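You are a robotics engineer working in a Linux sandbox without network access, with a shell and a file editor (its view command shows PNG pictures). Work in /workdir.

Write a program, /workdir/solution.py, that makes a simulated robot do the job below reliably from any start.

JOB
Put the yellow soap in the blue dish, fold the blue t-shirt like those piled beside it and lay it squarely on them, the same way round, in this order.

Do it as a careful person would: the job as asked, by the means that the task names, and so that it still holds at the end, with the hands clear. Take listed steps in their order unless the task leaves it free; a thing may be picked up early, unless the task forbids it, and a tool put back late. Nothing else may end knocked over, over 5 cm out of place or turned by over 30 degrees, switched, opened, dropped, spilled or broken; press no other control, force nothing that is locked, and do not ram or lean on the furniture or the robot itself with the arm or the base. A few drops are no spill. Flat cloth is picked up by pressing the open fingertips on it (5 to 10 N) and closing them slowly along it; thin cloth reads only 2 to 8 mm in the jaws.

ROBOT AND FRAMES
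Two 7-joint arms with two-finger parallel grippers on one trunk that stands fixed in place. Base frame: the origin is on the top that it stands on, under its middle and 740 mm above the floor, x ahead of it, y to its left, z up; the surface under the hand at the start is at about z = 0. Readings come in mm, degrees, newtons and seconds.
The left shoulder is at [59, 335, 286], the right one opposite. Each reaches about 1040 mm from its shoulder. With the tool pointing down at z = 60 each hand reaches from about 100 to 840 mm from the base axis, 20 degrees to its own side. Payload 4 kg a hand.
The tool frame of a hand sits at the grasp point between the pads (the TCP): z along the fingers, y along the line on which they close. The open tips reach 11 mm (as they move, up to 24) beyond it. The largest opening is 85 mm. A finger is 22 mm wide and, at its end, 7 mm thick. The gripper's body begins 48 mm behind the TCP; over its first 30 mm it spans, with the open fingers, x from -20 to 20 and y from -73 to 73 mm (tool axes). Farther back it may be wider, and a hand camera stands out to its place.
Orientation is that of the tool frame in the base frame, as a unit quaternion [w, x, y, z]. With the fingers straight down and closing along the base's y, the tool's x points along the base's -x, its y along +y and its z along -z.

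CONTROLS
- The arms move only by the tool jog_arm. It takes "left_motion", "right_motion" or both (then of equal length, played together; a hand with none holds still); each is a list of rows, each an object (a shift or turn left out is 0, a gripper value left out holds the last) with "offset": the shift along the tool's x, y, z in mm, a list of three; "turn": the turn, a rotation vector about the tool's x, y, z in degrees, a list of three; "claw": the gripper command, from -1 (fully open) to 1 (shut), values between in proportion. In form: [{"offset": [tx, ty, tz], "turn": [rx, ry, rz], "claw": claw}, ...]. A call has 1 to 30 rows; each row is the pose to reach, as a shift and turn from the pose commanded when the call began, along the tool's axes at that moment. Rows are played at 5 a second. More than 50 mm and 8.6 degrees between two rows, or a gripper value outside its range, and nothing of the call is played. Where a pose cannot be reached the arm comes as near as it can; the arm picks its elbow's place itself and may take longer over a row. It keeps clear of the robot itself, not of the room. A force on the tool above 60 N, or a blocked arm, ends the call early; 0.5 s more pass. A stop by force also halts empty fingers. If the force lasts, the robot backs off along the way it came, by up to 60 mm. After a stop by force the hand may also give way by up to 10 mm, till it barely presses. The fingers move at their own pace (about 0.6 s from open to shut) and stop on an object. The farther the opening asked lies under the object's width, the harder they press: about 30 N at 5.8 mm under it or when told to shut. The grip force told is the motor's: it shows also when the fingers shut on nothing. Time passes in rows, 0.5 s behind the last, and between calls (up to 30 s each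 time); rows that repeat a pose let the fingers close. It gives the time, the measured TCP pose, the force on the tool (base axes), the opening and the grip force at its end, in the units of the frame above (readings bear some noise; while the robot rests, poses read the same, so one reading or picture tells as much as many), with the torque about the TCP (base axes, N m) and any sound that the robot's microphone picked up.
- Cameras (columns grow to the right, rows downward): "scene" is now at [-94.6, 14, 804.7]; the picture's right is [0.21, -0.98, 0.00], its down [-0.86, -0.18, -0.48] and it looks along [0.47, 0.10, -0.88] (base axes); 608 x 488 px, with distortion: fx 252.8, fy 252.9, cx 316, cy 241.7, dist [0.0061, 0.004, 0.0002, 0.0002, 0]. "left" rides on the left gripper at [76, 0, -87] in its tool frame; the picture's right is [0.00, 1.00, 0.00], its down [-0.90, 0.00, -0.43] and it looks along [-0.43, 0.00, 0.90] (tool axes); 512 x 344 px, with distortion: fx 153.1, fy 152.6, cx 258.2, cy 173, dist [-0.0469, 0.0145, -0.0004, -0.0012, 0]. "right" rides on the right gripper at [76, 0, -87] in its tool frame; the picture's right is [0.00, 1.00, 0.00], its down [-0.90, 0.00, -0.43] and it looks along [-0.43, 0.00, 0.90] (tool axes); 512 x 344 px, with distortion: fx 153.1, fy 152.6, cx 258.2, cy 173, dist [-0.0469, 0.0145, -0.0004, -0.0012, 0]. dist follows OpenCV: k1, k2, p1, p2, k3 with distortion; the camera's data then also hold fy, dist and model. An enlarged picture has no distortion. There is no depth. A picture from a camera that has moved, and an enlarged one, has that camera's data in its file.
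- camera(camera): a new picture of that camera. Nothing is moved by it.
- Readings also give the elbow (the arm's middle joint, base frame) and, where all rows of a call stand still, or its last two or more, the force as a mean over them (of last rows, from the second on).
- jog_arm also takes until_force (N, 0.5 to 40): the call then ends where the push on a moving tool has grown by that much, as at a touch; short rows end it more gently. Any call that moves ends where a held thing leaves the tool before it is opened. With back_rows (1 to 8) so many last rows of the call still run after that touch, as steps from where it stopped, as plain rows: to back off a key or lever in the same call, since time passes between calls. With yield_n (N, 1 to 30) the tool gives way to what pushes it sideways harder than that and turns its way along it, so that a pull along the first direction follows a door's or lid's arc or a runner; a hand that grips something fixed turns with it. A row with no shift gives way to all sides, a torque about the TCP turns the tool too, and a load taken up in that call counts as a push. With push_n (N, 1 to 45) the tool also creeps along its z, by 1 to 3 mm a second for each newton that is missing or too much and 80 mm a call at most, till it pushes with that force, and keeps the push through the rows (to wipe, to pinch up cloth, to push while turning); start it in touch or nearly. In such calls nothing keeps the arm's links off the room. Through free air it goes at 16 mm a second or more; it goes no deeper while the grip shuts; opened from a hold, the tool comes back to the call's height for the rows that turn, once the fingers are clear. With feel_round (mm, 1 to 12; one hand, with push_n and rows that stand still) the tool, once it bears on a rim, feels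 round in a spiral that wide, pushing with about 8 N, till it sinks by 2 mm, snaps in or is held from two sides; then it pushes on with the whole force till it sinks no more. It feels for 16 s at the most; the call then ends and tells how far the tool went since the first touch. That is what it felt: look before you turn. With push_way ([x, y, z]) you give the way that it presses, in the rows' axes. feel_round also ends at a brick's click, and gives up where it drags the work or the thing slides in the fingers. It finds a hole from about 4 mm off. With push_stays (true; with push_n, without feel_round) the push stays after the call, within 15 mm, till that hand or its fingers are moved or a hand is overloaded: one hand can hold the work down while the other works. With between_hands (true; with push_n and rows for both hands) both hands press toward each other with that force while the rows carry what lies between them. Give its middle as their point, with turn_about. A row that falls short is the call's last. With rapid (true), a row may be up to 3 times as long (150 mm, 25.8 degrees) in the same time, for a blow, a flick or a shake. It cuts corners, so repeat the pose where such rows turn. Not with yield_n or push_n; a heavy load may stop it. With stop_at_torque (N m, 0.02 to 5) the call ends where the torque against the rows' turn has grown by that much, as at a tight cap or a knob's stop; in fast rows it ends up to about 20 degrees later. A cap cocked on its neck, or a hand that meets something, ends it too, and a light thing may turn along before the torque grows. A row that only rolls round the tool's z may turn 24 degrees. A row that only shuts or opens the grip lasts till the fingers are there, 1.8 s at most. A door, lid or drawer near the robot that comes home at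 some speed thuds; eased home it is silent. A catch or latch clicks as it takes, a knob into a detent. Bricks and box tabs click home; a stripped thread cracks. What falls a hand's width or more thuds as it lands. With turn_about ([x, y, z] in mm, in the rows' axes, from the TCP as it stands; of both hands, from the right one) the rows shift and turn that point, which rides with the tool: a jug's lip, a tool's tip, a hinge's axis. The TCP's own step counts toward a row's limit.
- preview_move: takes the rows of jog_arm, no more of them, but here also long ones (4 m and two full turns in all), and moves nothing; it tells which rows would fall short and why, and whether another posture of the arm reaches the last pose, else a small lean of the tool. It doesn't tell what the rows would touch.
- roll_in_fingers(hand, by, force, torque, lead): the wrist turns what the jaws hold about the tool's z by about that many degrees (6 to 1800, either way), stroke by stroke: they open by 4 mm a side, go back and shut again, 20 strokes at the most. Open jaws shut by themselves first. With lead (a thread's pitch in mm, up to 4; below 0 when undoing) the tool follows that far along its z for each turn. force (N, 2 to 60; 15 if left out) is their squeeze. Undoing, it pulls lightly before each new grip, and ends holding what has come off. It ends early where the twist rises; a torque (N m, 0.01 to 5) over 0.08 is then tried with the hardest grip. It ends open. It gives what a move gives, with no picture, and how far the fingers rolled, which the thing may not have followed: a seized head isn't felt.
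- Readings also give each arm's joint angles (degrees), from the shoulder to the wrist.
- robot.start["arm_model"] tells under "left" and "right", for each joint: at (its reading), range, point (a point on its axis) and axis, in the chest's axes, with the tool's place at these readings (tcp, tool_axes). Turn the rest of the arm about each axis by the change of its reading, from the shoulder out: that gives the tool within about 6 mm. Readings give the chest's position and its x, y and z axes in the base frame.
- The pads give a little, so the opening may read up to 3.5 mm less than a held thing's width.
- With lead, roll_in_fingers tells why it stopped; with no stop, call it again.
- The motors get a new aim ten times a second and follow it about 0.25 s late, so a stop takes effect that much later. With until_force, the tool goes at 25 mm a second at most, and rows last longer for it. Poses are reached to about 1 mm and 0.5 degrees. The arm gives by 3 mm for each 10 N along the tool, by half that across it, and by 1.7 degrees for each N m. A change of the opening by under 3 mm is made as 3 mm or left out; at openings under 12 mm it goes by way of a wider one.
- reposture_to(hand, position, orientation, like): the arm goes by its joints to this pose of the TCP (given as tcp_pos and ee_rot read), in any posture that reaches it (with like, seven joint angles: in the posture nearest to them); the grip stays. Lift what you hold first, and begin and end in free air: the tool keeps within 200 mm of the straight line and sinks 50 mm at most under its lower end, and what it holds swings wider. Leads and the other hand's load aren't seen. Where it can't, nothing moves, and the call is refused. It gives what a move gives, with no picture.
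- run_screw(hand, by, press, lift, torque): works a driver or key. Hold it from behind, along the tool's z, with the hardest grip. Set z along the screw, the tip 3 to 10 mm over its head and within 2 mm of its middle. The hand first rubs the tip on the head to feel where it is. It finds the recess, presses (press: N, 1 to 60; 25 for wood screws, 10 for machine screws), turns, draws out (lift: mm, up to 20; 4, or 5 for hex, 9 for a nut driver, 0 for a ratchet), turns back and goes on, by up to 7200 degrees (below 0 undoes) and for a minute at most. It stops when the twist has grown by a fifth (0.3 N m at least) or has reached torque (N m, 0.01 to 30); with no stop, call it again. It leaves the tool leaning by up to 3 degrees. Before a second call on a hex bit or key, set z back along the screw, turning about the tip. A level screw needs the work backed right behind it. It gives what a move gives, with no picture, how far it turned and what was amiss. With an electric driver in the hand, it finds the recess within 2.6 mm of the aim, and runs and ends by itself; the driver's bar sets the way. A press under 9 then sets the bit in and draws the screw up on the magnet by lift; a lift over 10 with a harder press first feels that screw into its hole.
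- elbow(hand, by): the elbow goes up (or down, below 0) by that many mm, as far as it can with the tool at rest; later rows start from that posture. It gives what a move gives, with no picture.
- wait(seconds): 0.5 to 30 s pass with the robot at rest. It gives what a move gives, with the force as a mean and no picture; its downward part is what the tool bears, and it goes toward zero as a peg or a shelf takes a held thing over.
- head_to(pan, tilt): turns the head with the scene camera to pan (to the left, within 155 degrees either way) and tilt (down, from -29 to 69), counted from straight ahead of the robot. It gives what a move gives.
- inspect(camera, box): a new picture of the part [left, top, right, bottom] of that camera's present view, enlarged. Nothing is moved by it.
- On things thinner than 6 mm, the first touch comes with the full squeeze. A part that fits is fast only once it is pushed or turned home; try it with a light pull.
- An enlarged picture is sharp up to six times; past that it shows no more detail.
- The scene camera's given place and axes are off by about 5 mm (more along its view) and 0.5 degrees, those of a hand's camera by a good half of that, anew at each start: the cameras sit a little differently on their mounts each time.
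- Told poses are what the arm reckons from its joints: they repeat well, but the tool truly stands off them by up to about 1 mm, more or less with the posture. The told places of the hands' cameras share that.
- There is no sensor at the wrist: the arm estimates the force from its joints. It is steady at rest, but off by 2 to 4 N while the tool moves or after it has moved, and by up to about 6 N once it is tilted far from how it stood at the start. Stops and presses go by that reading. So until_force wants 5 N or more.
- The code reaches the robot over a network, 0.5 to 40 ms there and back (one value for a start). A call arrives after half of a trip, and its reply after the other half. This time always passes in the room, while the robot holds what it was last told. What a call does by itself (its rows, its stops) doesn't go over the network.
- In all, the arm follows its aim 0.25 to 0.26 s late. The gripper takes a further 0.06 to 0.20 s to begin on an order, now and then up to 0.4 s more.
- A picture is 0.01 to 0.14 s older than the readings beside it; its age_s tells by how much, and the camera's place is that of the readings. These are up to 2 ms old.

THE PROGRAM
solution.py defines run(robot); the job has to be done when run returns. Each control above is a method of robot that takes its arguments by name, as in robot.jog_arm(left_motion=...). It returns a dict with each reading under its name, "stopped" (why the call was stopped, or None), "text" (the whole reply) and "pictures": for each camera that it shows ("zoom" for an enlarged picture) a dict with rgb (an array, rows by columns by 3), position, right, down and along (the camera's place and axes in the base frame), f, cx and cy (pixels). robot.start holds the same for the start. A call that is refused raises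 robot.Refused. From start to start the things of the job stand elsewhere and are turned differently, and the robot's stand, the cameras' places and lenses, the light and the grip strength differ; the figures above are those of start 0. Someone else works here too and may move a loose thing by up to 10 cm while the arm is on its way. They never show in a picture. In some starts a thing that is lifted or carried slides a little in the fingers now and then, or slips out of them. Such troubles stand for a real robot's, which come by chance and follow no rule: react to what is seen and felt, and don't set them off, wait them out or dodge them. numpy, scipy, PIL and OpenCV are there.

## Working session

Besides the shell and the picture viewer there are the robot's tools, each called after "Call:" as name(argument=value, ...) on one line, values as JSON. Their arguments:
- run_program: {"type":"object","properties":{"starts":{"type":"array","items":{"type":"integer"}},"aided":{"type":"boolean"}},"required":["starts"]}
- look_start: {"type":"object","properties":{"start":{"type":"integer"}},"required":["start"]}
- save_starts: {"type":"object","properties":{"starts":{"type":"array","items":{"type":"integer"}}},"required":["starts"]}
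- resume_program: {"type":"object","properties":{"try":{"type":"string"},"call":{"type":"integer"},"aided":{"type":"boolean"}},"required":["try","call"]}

Start 0 reads:
clock: 0.0
left_tcp_pos: [516.1, 562.7, 268.8]
left_ee_rot: [0.0, 0.0, 1.0, 0.0]
left_wrist_force: [0.0, 0.0, 0.0]
left_wrist_torque: [0.0, 0.0, 0.0]
left_grip_width: 85.3
left_finger_force: 0.0
left_joint angles: [-5.7, 32.1, 37.4, 75.2, -19.2, 79.0, -137.5]
left_elbow: [284.9, 359.1, 640.1]
right_tcp_pos: [376.0, 17.8, 316.7]
right_ee_rot: [0.0, 0.0, 1.0, 0.001]
right_wrist_force: [0.0, 0.0, 0.0]
right_wrist_torque: [0.0, 0.0, 0.0]
right_grip_width: 85.3
right_finger_force: 0.2
right_joint angles: [48.3, 22.1, 1.1, 76.9, -0.4, 80.9, 132.8]
right_elbow: [170.1, -215.0, 676.1]
chest position: [-0.0, 0.0, 285.8]
chest axes: [[1.0, 0.0, 0.0], [0.0, 1.0, 0.0], [0.0, 0.0, 1.0]]
head pan, tilt: [12.1, 61.3]
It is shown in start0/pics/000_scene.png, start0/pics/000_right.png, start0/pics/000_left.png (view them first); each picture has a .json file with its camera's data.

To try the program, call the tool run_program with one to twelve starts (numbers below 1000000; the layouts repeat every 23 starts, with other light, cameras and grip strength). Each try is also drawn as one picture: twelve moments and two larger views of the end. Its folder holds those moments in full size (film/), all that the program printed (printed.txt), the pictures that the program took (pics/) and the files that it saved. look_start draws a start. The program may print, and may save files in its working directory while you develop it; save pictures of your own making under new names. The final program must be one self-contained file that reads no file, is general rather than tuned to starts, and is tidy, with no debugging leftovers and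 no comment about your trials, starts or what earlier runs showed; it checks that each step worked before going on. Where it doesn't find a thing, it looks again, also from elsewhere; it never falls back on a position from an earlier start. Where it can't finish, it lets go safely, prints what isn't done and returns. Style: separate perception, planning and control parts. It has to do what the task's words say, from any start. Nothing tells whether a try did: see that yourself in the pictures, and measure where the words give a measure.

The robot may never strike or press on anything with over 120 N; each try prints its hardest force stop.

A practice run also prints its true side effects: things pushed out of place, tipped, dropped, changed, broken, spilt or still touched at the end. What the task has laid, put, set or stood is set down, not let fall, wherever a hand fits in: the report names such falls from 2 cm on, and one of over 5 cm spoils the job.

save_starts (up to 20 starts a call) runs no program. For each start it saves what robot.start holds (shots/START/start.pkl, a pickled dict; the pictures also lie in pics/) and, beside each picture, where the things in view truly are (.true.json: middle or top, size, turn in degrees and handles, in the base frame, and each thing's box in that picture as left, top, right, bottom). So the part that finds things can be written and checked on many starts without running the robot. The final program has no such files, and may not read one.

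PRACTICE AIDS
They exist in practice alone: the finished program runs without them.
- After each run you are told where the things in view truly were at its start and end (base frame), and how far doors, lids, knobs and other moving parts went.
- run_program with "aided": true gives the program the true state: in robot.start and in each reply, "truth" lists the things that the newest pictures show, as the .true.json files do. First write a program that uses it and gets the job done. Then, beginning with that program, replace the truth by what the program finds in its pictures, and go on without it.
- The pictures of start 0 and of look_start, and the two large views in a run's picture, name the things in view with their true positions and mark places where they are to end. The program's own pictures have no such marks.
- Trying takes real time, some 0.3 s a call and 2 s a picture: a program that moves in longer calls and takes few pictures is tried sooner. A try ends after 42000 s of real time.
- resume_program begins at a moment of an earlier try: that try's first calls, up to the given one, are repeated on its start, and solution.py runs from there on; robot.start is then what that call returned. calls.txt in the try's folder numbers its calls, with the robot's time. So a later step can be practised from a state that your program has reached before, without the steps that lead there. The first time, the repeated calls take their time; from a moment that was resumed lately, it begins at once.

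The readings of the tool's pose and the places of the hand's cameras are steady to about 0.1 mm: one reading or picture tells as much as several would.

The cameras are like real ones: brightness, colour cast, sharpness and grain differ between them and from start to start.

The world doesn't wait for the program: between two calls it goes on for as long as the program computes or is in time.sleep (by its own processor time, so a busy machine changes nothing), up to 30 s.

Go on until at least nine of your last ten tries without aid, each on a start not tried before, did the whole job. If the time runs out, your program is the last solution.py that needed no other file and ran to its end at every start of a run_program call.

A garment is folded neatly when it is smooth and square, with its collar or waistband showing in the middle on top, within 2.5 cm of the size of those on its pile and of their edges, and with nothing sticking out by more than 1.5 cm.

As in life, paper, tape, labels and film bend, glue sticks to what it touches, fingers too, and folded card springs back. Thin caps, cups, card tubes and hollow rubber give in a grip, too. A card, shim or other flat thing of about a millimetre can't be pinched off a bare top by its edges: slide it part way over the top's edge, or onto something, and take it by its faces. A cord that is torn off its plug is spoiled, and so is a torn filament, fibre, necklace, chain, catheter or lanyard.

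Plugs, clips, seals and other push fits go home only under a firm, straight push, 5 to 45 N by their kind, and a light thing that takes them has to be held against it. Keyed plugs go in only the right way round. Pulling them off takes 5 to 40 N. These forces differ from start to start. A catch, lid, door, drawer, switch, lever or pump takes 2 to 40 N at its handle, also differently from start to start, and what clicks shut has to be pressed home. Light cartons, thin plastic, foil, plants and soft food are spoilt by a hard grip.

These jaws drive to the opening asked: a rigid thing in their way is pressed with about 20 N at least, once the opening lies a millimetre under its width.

```bash
cd /workdir; ls -laR . | head -50; cat start0/pics/*.json; nproc; free -g; python3 -V; python3 -c "import cv2, scipy, numpy; print(cv2.__version__, scipy.__version__, numpy.__version__)"
```

```text
.:
total 16
drwxr-xr-x  4 agent agent 4096 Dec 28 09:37 .
drwxr-xr-x 22 root  root  4096 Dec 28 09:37 ..
drwxr-xr-x  2 agent agent 4096 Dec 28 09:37 pics
drwxr-xr-x  3 agent agent 4096 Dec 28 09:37 start0

./pics:
total 8
drwxr-xr-x 2 agent agent 4096 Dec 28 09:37 .
drwxr-xr-x 4 agent agent 4096 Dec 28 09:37 ..

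./start0:
total 12
drwxr-xr-x 3 agent agent 4096 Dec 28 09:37 .
drwxr-xr-x 4 agent agent 4096 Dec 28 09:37 ..
drwxr-xr-x 2 agent agent 4096 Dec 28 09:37 pics

./start0/pics:
total 900
drwxr-xr-x 2 agent agent   4096 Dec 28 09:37 .
drwxr-xr-x 3 agent agent   4096 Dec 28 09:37 ..
-rw-r--r-- 1 agent agent    271 Jan  1  1970 000_left.json
-rw-r--r-- 1 agent agent 224564 Jan  1  1970 000_left.png
-rw-r--r-- 1 agent agent    269 Jan  1  1970 000_right.json
-rw-r--r-- 1 agent agent 289073 Jan  1  1970 000_right.png
-rw-r--r-- 1 agent agent    268 Jan  1  1970 000_scene.json
-rw-r--r-- 1 agent agent 381925 Jan  1  1970 000_scene.png
{"position": [439.0, 562.0, 355.4], "right": [0.0009, 1.0, 0.0001], "down": [0.9038, -0.0009, 0.428], "along": [0.428, -0.0004, -0.9038], "f": 153.1, "cx": 258.2, "cy": 173.0, "fy": 152.6, "dist": [-0.0469, 0.0145, -0.0004, -0.0012, 0], "model": "radial", "age_s": 0.111}{"position": [299.4, 17.4, 404.3], "right": [0.0008, 1.0, 0.0011], "down": [0.903, -0.0012, 0.4297], "along": [0.4297, 0.0007, -0.903], "f": 153.1, "cx": 258.2, "cy": 173.0, "fy": 152.6, "dist": [-0.0469, 0.0145, -0.0004, -0.0012, 0], "model": "radial", "age_s": 0.128}{"position": [-94.6, 14.0, 804.7], "right": [0.2098, -0.9777, 0.0], "down": [-0.8578, -0.1841, -0.48], "along": [0.4693, 0.1007, -0.8773], "f": 252.8, "cx": 316.0, "cy": 241.7, "fy": 252.9, "dist": [0.0061, 0.004, 0.0002, 0.0002, 0], "model": "radial", "age_s": 0.115}2
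               total        used        free      shared  buff/cache   available
Mem:               3           0           3           0           0           3
Swap:              0           0           0
Python 3.13.15
4.12.0 1.16.1 2.3.5
```

View /workdir/start0/pics/000_scene.png

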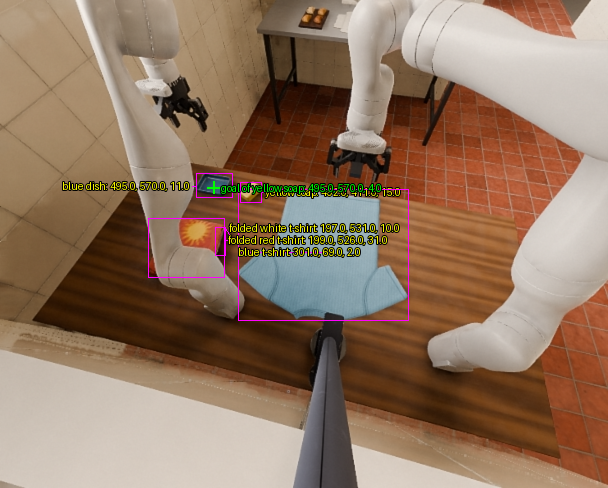

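View /workdir/start0/pics/000_right.png

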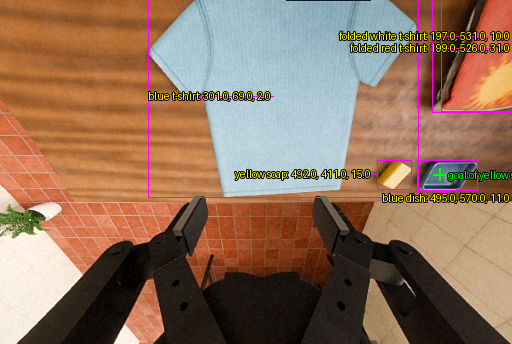

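View /workdir/start0/pics/000_left.png

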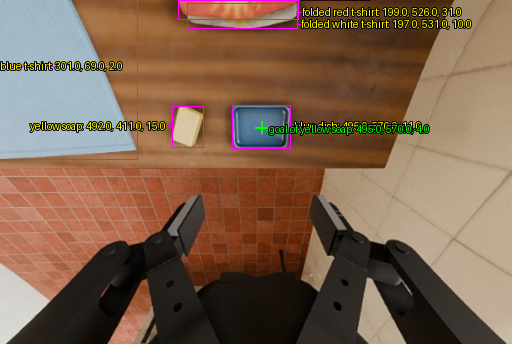

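Call:
save_starts(starts=[0,1,2,3,4,5,6,7,8,9,10,11,12,13,14,15,16,17,18,19])

```text
shots/0: start.pkl, pics/000_scene.true.json, pics/000_right.true.json, pics/000_left.true.json
shots/1: start.pkl, pics/000_scene.true.json, pics/000_right.true.json, pics/000_left.true.json
shots/2: start.pkl, pics/000_scene.true.json, pics/000_right.true.json, pics/000_left.true.json
shots/3: start.pkl, pics/000_scene.true.json, pics/000_right.true.json, pics/000_left.true.json
shots/4: start.pkl, pics/000_scene.true.json, pics/000_right.true.json, pics/000_left.true.json
shots/5: start.pkl, pics/000_scene.true.json, pics/000_right.true.json, pics/000_left.true.json
shots/6: start.pkl, pics/000_scene.true.json, pics/000_right.true.json, pics/000_left.true.json
shots/7: start.pkl, pics/000_scene.true.json, pics/000_right.true.json, pics/000_left.true.json
shots/8: start.pkl, pics/000_scene.true.json, pics/000_right.true.json, pics/000_left.true.json
shots/9: start.pkl, pics/000_scene.true.json, pics/000_right.true.json, pics/000_left.true.json
shots/10: start.pkl, pics/000_scene.true.json, pics/000_right.true.json, pics/000_left.true.json
shots/11: start.pkl, pics/000_scene.true.json, pics/000_right.true.json, pics/000_left.true.json
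shots/12: start.pkl, pics/000_scene.true.json, pics/000_right.true.json, pics/000_left.true.json
shots/13: start.pkl, pics/000_scene.true.json, pics/000_right.true.json, pics/000_left.true.json
shots/14: start.pkl, pics/000_scene.true.json, pics/000_right.true.json, pics/000_left.true.json
shots/15: start.pkl, pics/000_scene.true.json, pics/000_right.true.json, pics/000_left.true.json
shots/16: start.pkl, pics/000_scene.true.json, pics/000_right.true.json, pics/000_left.true.json
shots/17: start.pkl, pics/000_scene.true.json, pics/000_right.true.json, pics/000_left.true.json
shots/18: start.pkl, pics/000_scene.true.json, pics/000_right.true.json, pics/000_left.true.json
shots/19: start.pkl, pics/000_scene.true.json, pics/000_right.true.json, pics/000_left.true.json
```

Call:
look_start(start=1)

```text
clock: 0.0
left_tcp_pos: [428.9, 457.4, 244.5]
left_ee_rot: [0.0, 0.0, 1.0, 0.0]
left_wrist_force: [0.0, 0.0, 0.0]
left_wrist_torque: [0.0, 0.0, 0.0]
left_grip_width: 85.2
left_finger_force: 0.0
left_joint angles: [9.6, 16.4, 37.2, 102.2, -10.9, 65.0, -148.9]
left_elbow: [182.0, 316.0, 687.9]
right_tcp_pos: [452.2, 83.3, 265.8]
right_ee_rot: [0.0, 0.0, 1.0, 0.0]
right_wrist_force: [0.0, 0.0, 0.0]
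right_wrist_torque: [0.0, 0.0, 0.0]
right_grip_width: 85.2
right_finger_force: 0.0
right_joint angles: [46.1, 37.9, -0.6, 59.9, 0.4, 82.2, 133.4]
right_elbow: [242.8, -147.9, 617.9]
chest position: [-0.1, 0.1, 285.7]
chest axes: [[1.0, 0.0, 0.0], [0.0, 1.0, 0.0], [0.0, 0.0, 1.0]]
head pan, tilt: [18.3, 64.9]
pictures: runs/002_start1/pics/000_scene.png, runs/002_start1/pics/000_right.png, runs/002_start1/pics/000_left.png
```

```bash
cd /workdir; cat shots/0/pics/000_scene.true.json; echo; cat shots/0/pics/000_left.true.json; echo; python3 -c "
import pickle
d=pickle.load(open('shots/0/start.pkl','rb'))
for k,v in d.items():
    if k=='pictures':
        for c,p in v.items(): print(c,{a:(b if a!='rgb' else b.shape) for a,b in p.items()})
    else: print(k,':',v)
"
```

```text
{"time_s": 0.0, "things": [{"name": "yellow soap", "centre": [492.0, 411.0, 15.0], "size": [45.0, 75.0, 30.0], "yaw": 65.0, "tilt": 0, "foot_top_z": [0.0, 30.0], "box": [240, 182, 261, 202]}, {"name": "stain soap dish", "top": [495.0, 570.0, 4.0], "size": [112.0, 82.0], "yaw": 90.0}, {"name": "blue t-shirt", "centre": [301.0, 69.0, 2.0], "corners": [[155.0, 334.0, 3.0], [193.0, -213.0, 3.0], [573.0, -94.0, 3.0], [547.0, 269.0, 2.0]], "top_z": 7.0, "own_corners": [[547.0, 269.0, 2.0], [573.0, -94.0, 3.0], [193.0, -213.0, 3.0], [155.0, 334.0, 3.0]], "lies_open": 1.0, "neck": [78.0, 54.0, 2.0], "box": [238, 189, 408, 320]}, {"name": "blue dish", "centre": [495.0, 570.0, 11.0], "size": [120.0, 90.0, 22.0], "yaw": 90.0, "tilt": 0, "foot_top_z": [0.0, 22.0], "box": [196, 173, 232, 197]}, {"name": "folded red t-shirt", "centre": [199.0, 526.0, 31.0], "size": [215.0, 244.0, 21.0], "yaw": 95.0, "tilt": 0, "foot_top_z": [21.0, 41.0], "box": [148, 218, 224, 277]}, {"name": "folded white t-shirt", "centre": [197.0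, 531.0, 10.0], "size": [215.0, 244.0, 21.0], "yaw": 92.0, "tilt": 0, "foot_top_z": [-2.0, 22.0], "box": [215, 227, 225, 255]}]}
{"time_s": 0.0, "things": [{"name": "yellow soap", "centre": [492.0, 411.0, 15.0], "size": [45.0, 75.0, 30.0], "yaw": 65.0, "tilt": 0, "foot_top_z": [0.0, 30.0], "box": [172, 106, 203, 147]}, {"name": "stain soap dish", "top": [495.0, 570.0, 4.0], "size": [112.0, 82.0], "yaw": 90.0}, {"name": "blue t-shirt", "centre": [301.0, 69.0, 2.0], "corners": [[155.0, 334.0, 3.0], [193.0, -213.0, 3.0], [573.0, -94.0, 3.0], [547.0, 269.0, 2.0]], "top_z": 7.0, "own_corners": [[547.0, 269.0, 2.0], [573.0, -94.0, 3.0], [193.0, -213.0, 3.0], [155.0, 334.0, 3.0]], "lies_open": 1.0, "neck": [78.0, 54.0, 2.0], "box": [-31, -21, 137, 159]}, {"name": "blue dish", "centre": [495.0, 570.0, 11.0], "size": [120.0, 90.0, 22.0], "yaw": 90.0, "tilt": 0, "foot_top_z": [0.0, 22.0], "box": [232, 105, 290, 148]}, {"name": "folded red t-shirt", "centre": [199.0, 526.0, 31.0], "size": [215.0, 244.0, 21.0], "yaw": 95.0, "tilt": 0, "foot_top_z": [21.0, 41.0], "box": [178, 0, 298, 19]}, {"name": "folded white t-shirt", "centre": [197.0, 531.0, 10.0], "size": [215.0, 244.0, 21.0], "yaw": 92.0, "tilt": 0, "foot_top_z": [-2.0, 22.0], "box": [187, 3, 297, 28]}]}
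stopped : None
text : clock: 0.0
left_tcp_pos: [516.1, 562.7, 268.8]
left_ee_rot: [0.0, 0.0, 1.0, 0.0]
left_wrist_force: [0.0, 0.0, 0.0]
left_wrist_torque: [0.0, 0.0, 0.0]
left_grip_width: 85.3
left_finger_force: 0.0
left_joint angles: [-5.7, 32.1, 37.4, 75.2, -19.2, 79.0, -137.5]
left_elbow: [284.9, 359.1, 640.1]
right_tcp_pos: [376.0, 17.8, 316.7]
right_ee_rot: [0.0, 0.0, 1.0, 0.001]
right_wrist_force: [0.0, 0.0, 0.0]
right_wrist_torque: [0.0, 0.0, 0.0]
right_grip_width: 85.3
right_finger_force: 0.2
right_joint angles: [48.3, 22.1, 1.1, 76.9, -0.4, 80.9, 132.8]
right_elbow: [170.1, -215.0, 676.1]
chest position: [-0.0, 0.0, 285.8]
chest axes: [[1.0, 0.0, 0.0], [0.0, 1.0, 0.0], [0.0, 0.0, 1.0]]
head pan, tilt: [12.1, 61.3]
clock : 0.0
left_tcp_pos : [516.1, 562.7, 268.8]
left_ee_rot : [0.0, 0.0, 1.0, 0.0]
left_wrist_force : [0.0, 0.0, 0.0]
left_wrist_torque : [0.0, 0.0, 0.0]
left_grip_width : 85.3
left_finger_force : 0.0
left_joint angles : [-5.7, 32.1, 37.4, 75.2, -19.2, 79.0, -137.5]
left_elbow : [284.9, 359.1, 640.1]
right_tcp_pos : [376.0, 17.8, 316.7]
right_ee_rot : [0.0, 0.0, 1.0, 0.001]
right_wrist_force : [0.0, 0.0, 0.0]
right_wrist_torque : [0.0, 0.0, 0.0]
right_grip_width : 85.3
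right_finger_force : 0.2
right_joint angles : [48.3, 22.1, 1.1, 76.9, -0.4, 80.9, 132.8]
right_elbow : [170.1, -215.0, 676.1]
chest position : [-0.0, 0.0, 285.8]
chest axes : [[1.0, 0.0, 0.0], [0.0, 1.0, 0.0], [0.0, 0.0, 1.0]]
head pan, tilt : [12.1, 61.3]
scene {'position': array([-94.6,  14. , 804.7]), 'right': array([ 0.2098, -0.9777,  0.    ]), 'down': array([-0.8578, -0.1841, -0.48  ]), 'along': array([ 0.4693,  0.1007, -0.8773]), 'f': 252.8, 'cx': 316.0, 'cy': 241.7, 'fy': 252.9, 'dist': array([0.0061, 0.004 , 0.0002, 0.0002, 0.    ]), 'model': 'radial', 'age_s': 0.115, 'rgb': (488, 608, 3)}
right {'position': array([299.4,  17.4, 404.3]), 'right': array([8.0e-04, 1.0e+00, 1.1e-03]), 'down': array([ 0.903 , -0.0012,  0.4297]), 'along': array([ 4.297e-01,  7.000e-04, -9.030e-01]), 'f': 153.1, 'cx': 258.2, 'cy': 173.0, 'fy': 152.6, 'dist': array([-0.0469,  0.0145, -0.0004, -0.0012,  0.    ]), 'model': 'radial', 'age_s': 0.128, 'rgb': (344, 512, 3)}
left {'position': array([439. , 562. , 355.4]), 'right': array([9.e-04, 1.e+00, 1.e-04]), 'down': array([ 9.038e-01, -9.000e-04,  4.280e-01]), 'along': array([ 4.280e-01, -4.000e-04, -9.038e-01]), 'f': 153.1, 'cx': 258.2, 'cy': 173.0, 'fy': 152.6, 'dist': array([-0.0469,  0.0145, -0.0004, -0.0012,  0.    ]), 'model': 'radial', 'age_s': 0.111, 'rgb': (344, 512, 3)}
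arm_model : {'left': {'at': [-5.71, 32.09, 37.45, 75.17, -19.18, 79.01, -137.54], 'range': [[-175.0, 175.0], [-126.0, 126.0], [-175.0, 175.0], [2.0, 145.0], [-175.0, 175.0], [-117.0, 117.0], [-175.0, 175.0]], 'point': [[60.0, 330.0, -128.3], [59.5, 335.3, 0.0], [170.0, 352.8, 178.3], [285.0, 359.2, 354.4], [439.7, 492.7, 312.6], [516.5, 562.8, 292.4], [516.5, 562.7, 124.9]], 'axis': [[0.0, 0.0, -1.0], [-0.0995, 0.995, 0.0], [0.5287, 0.0528, 0.8472], [-0.5915, 0.7387, 0.323], [0.7238, 0.6631, -0.1908], [-0.6754, 0.7375, 0.0006], [-0.0006, 0.0003, -1.0]], 'slides': [False, False, False, False, False, False, False], 'tcp': [516.4, 562.8, -17.1], 'tool_axes': [[-1.0, -0.0004, 0.0006], [-0.0004, 1.0, 0.0003], [-0.0006, 0.0003, -1.0]]}, 'right': {'at': [48.27, 22.14, 1.05, 76.86, -0.42, 80.92, 132.79], 'range': [[-175.0, 175.0], [-126.0, 126.0], [-175.0, 175.0], [2.0, 145.0], [-175.0, 175.0], [-117.0, 117.0], [-175.0, 175.0]], 'point': [[60.0, -330.0, -128.3], [64.0, -333.6, 0.0], [121.5, -278.6, 194.9], [169.6, -215.2, 389.7], [304.7, -59.7, 357.1], [375.7, 17.2, 340.5], [375.7, 17.6, 173.1]], 'axis': [[0.0, 0.0, 1.0], [-0.7463, 0.6656, 0.0], [-0.2509, -0.2813, -0.9263], [-0.7348, 0.6782, -0.0069], [-0.6707, -0.7251, 0.1564], [-0.7341, 0.6791, 0.0003], [-0.0009, -0.0013, 1.0]], 'slides': [False, False, False, False, False, False, False], 'tcp': [375.8, 17.7, 31.0], 'tool_axes': [[-1.0, -0.0003, -0.0009], [-0.0003, 1.0, 0.0013], [0.0009, 0.0013, -1.0]]}}
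```

```bash
cd /workdir; mkdir -p dev; python3 -c "
from PIL import Image
for part in range(2):
    W=Image.new('RGB',(608*4,488*3))
    for i in range(10):
        s=part*10+i
        W.paste(Image.open(f'shots/{s}/pics/000_scene.png'),(608*(i%4),488*(i//4)))
    W.save(f'dev/scenes{part}.png')
"
```

```text
(no output)
```

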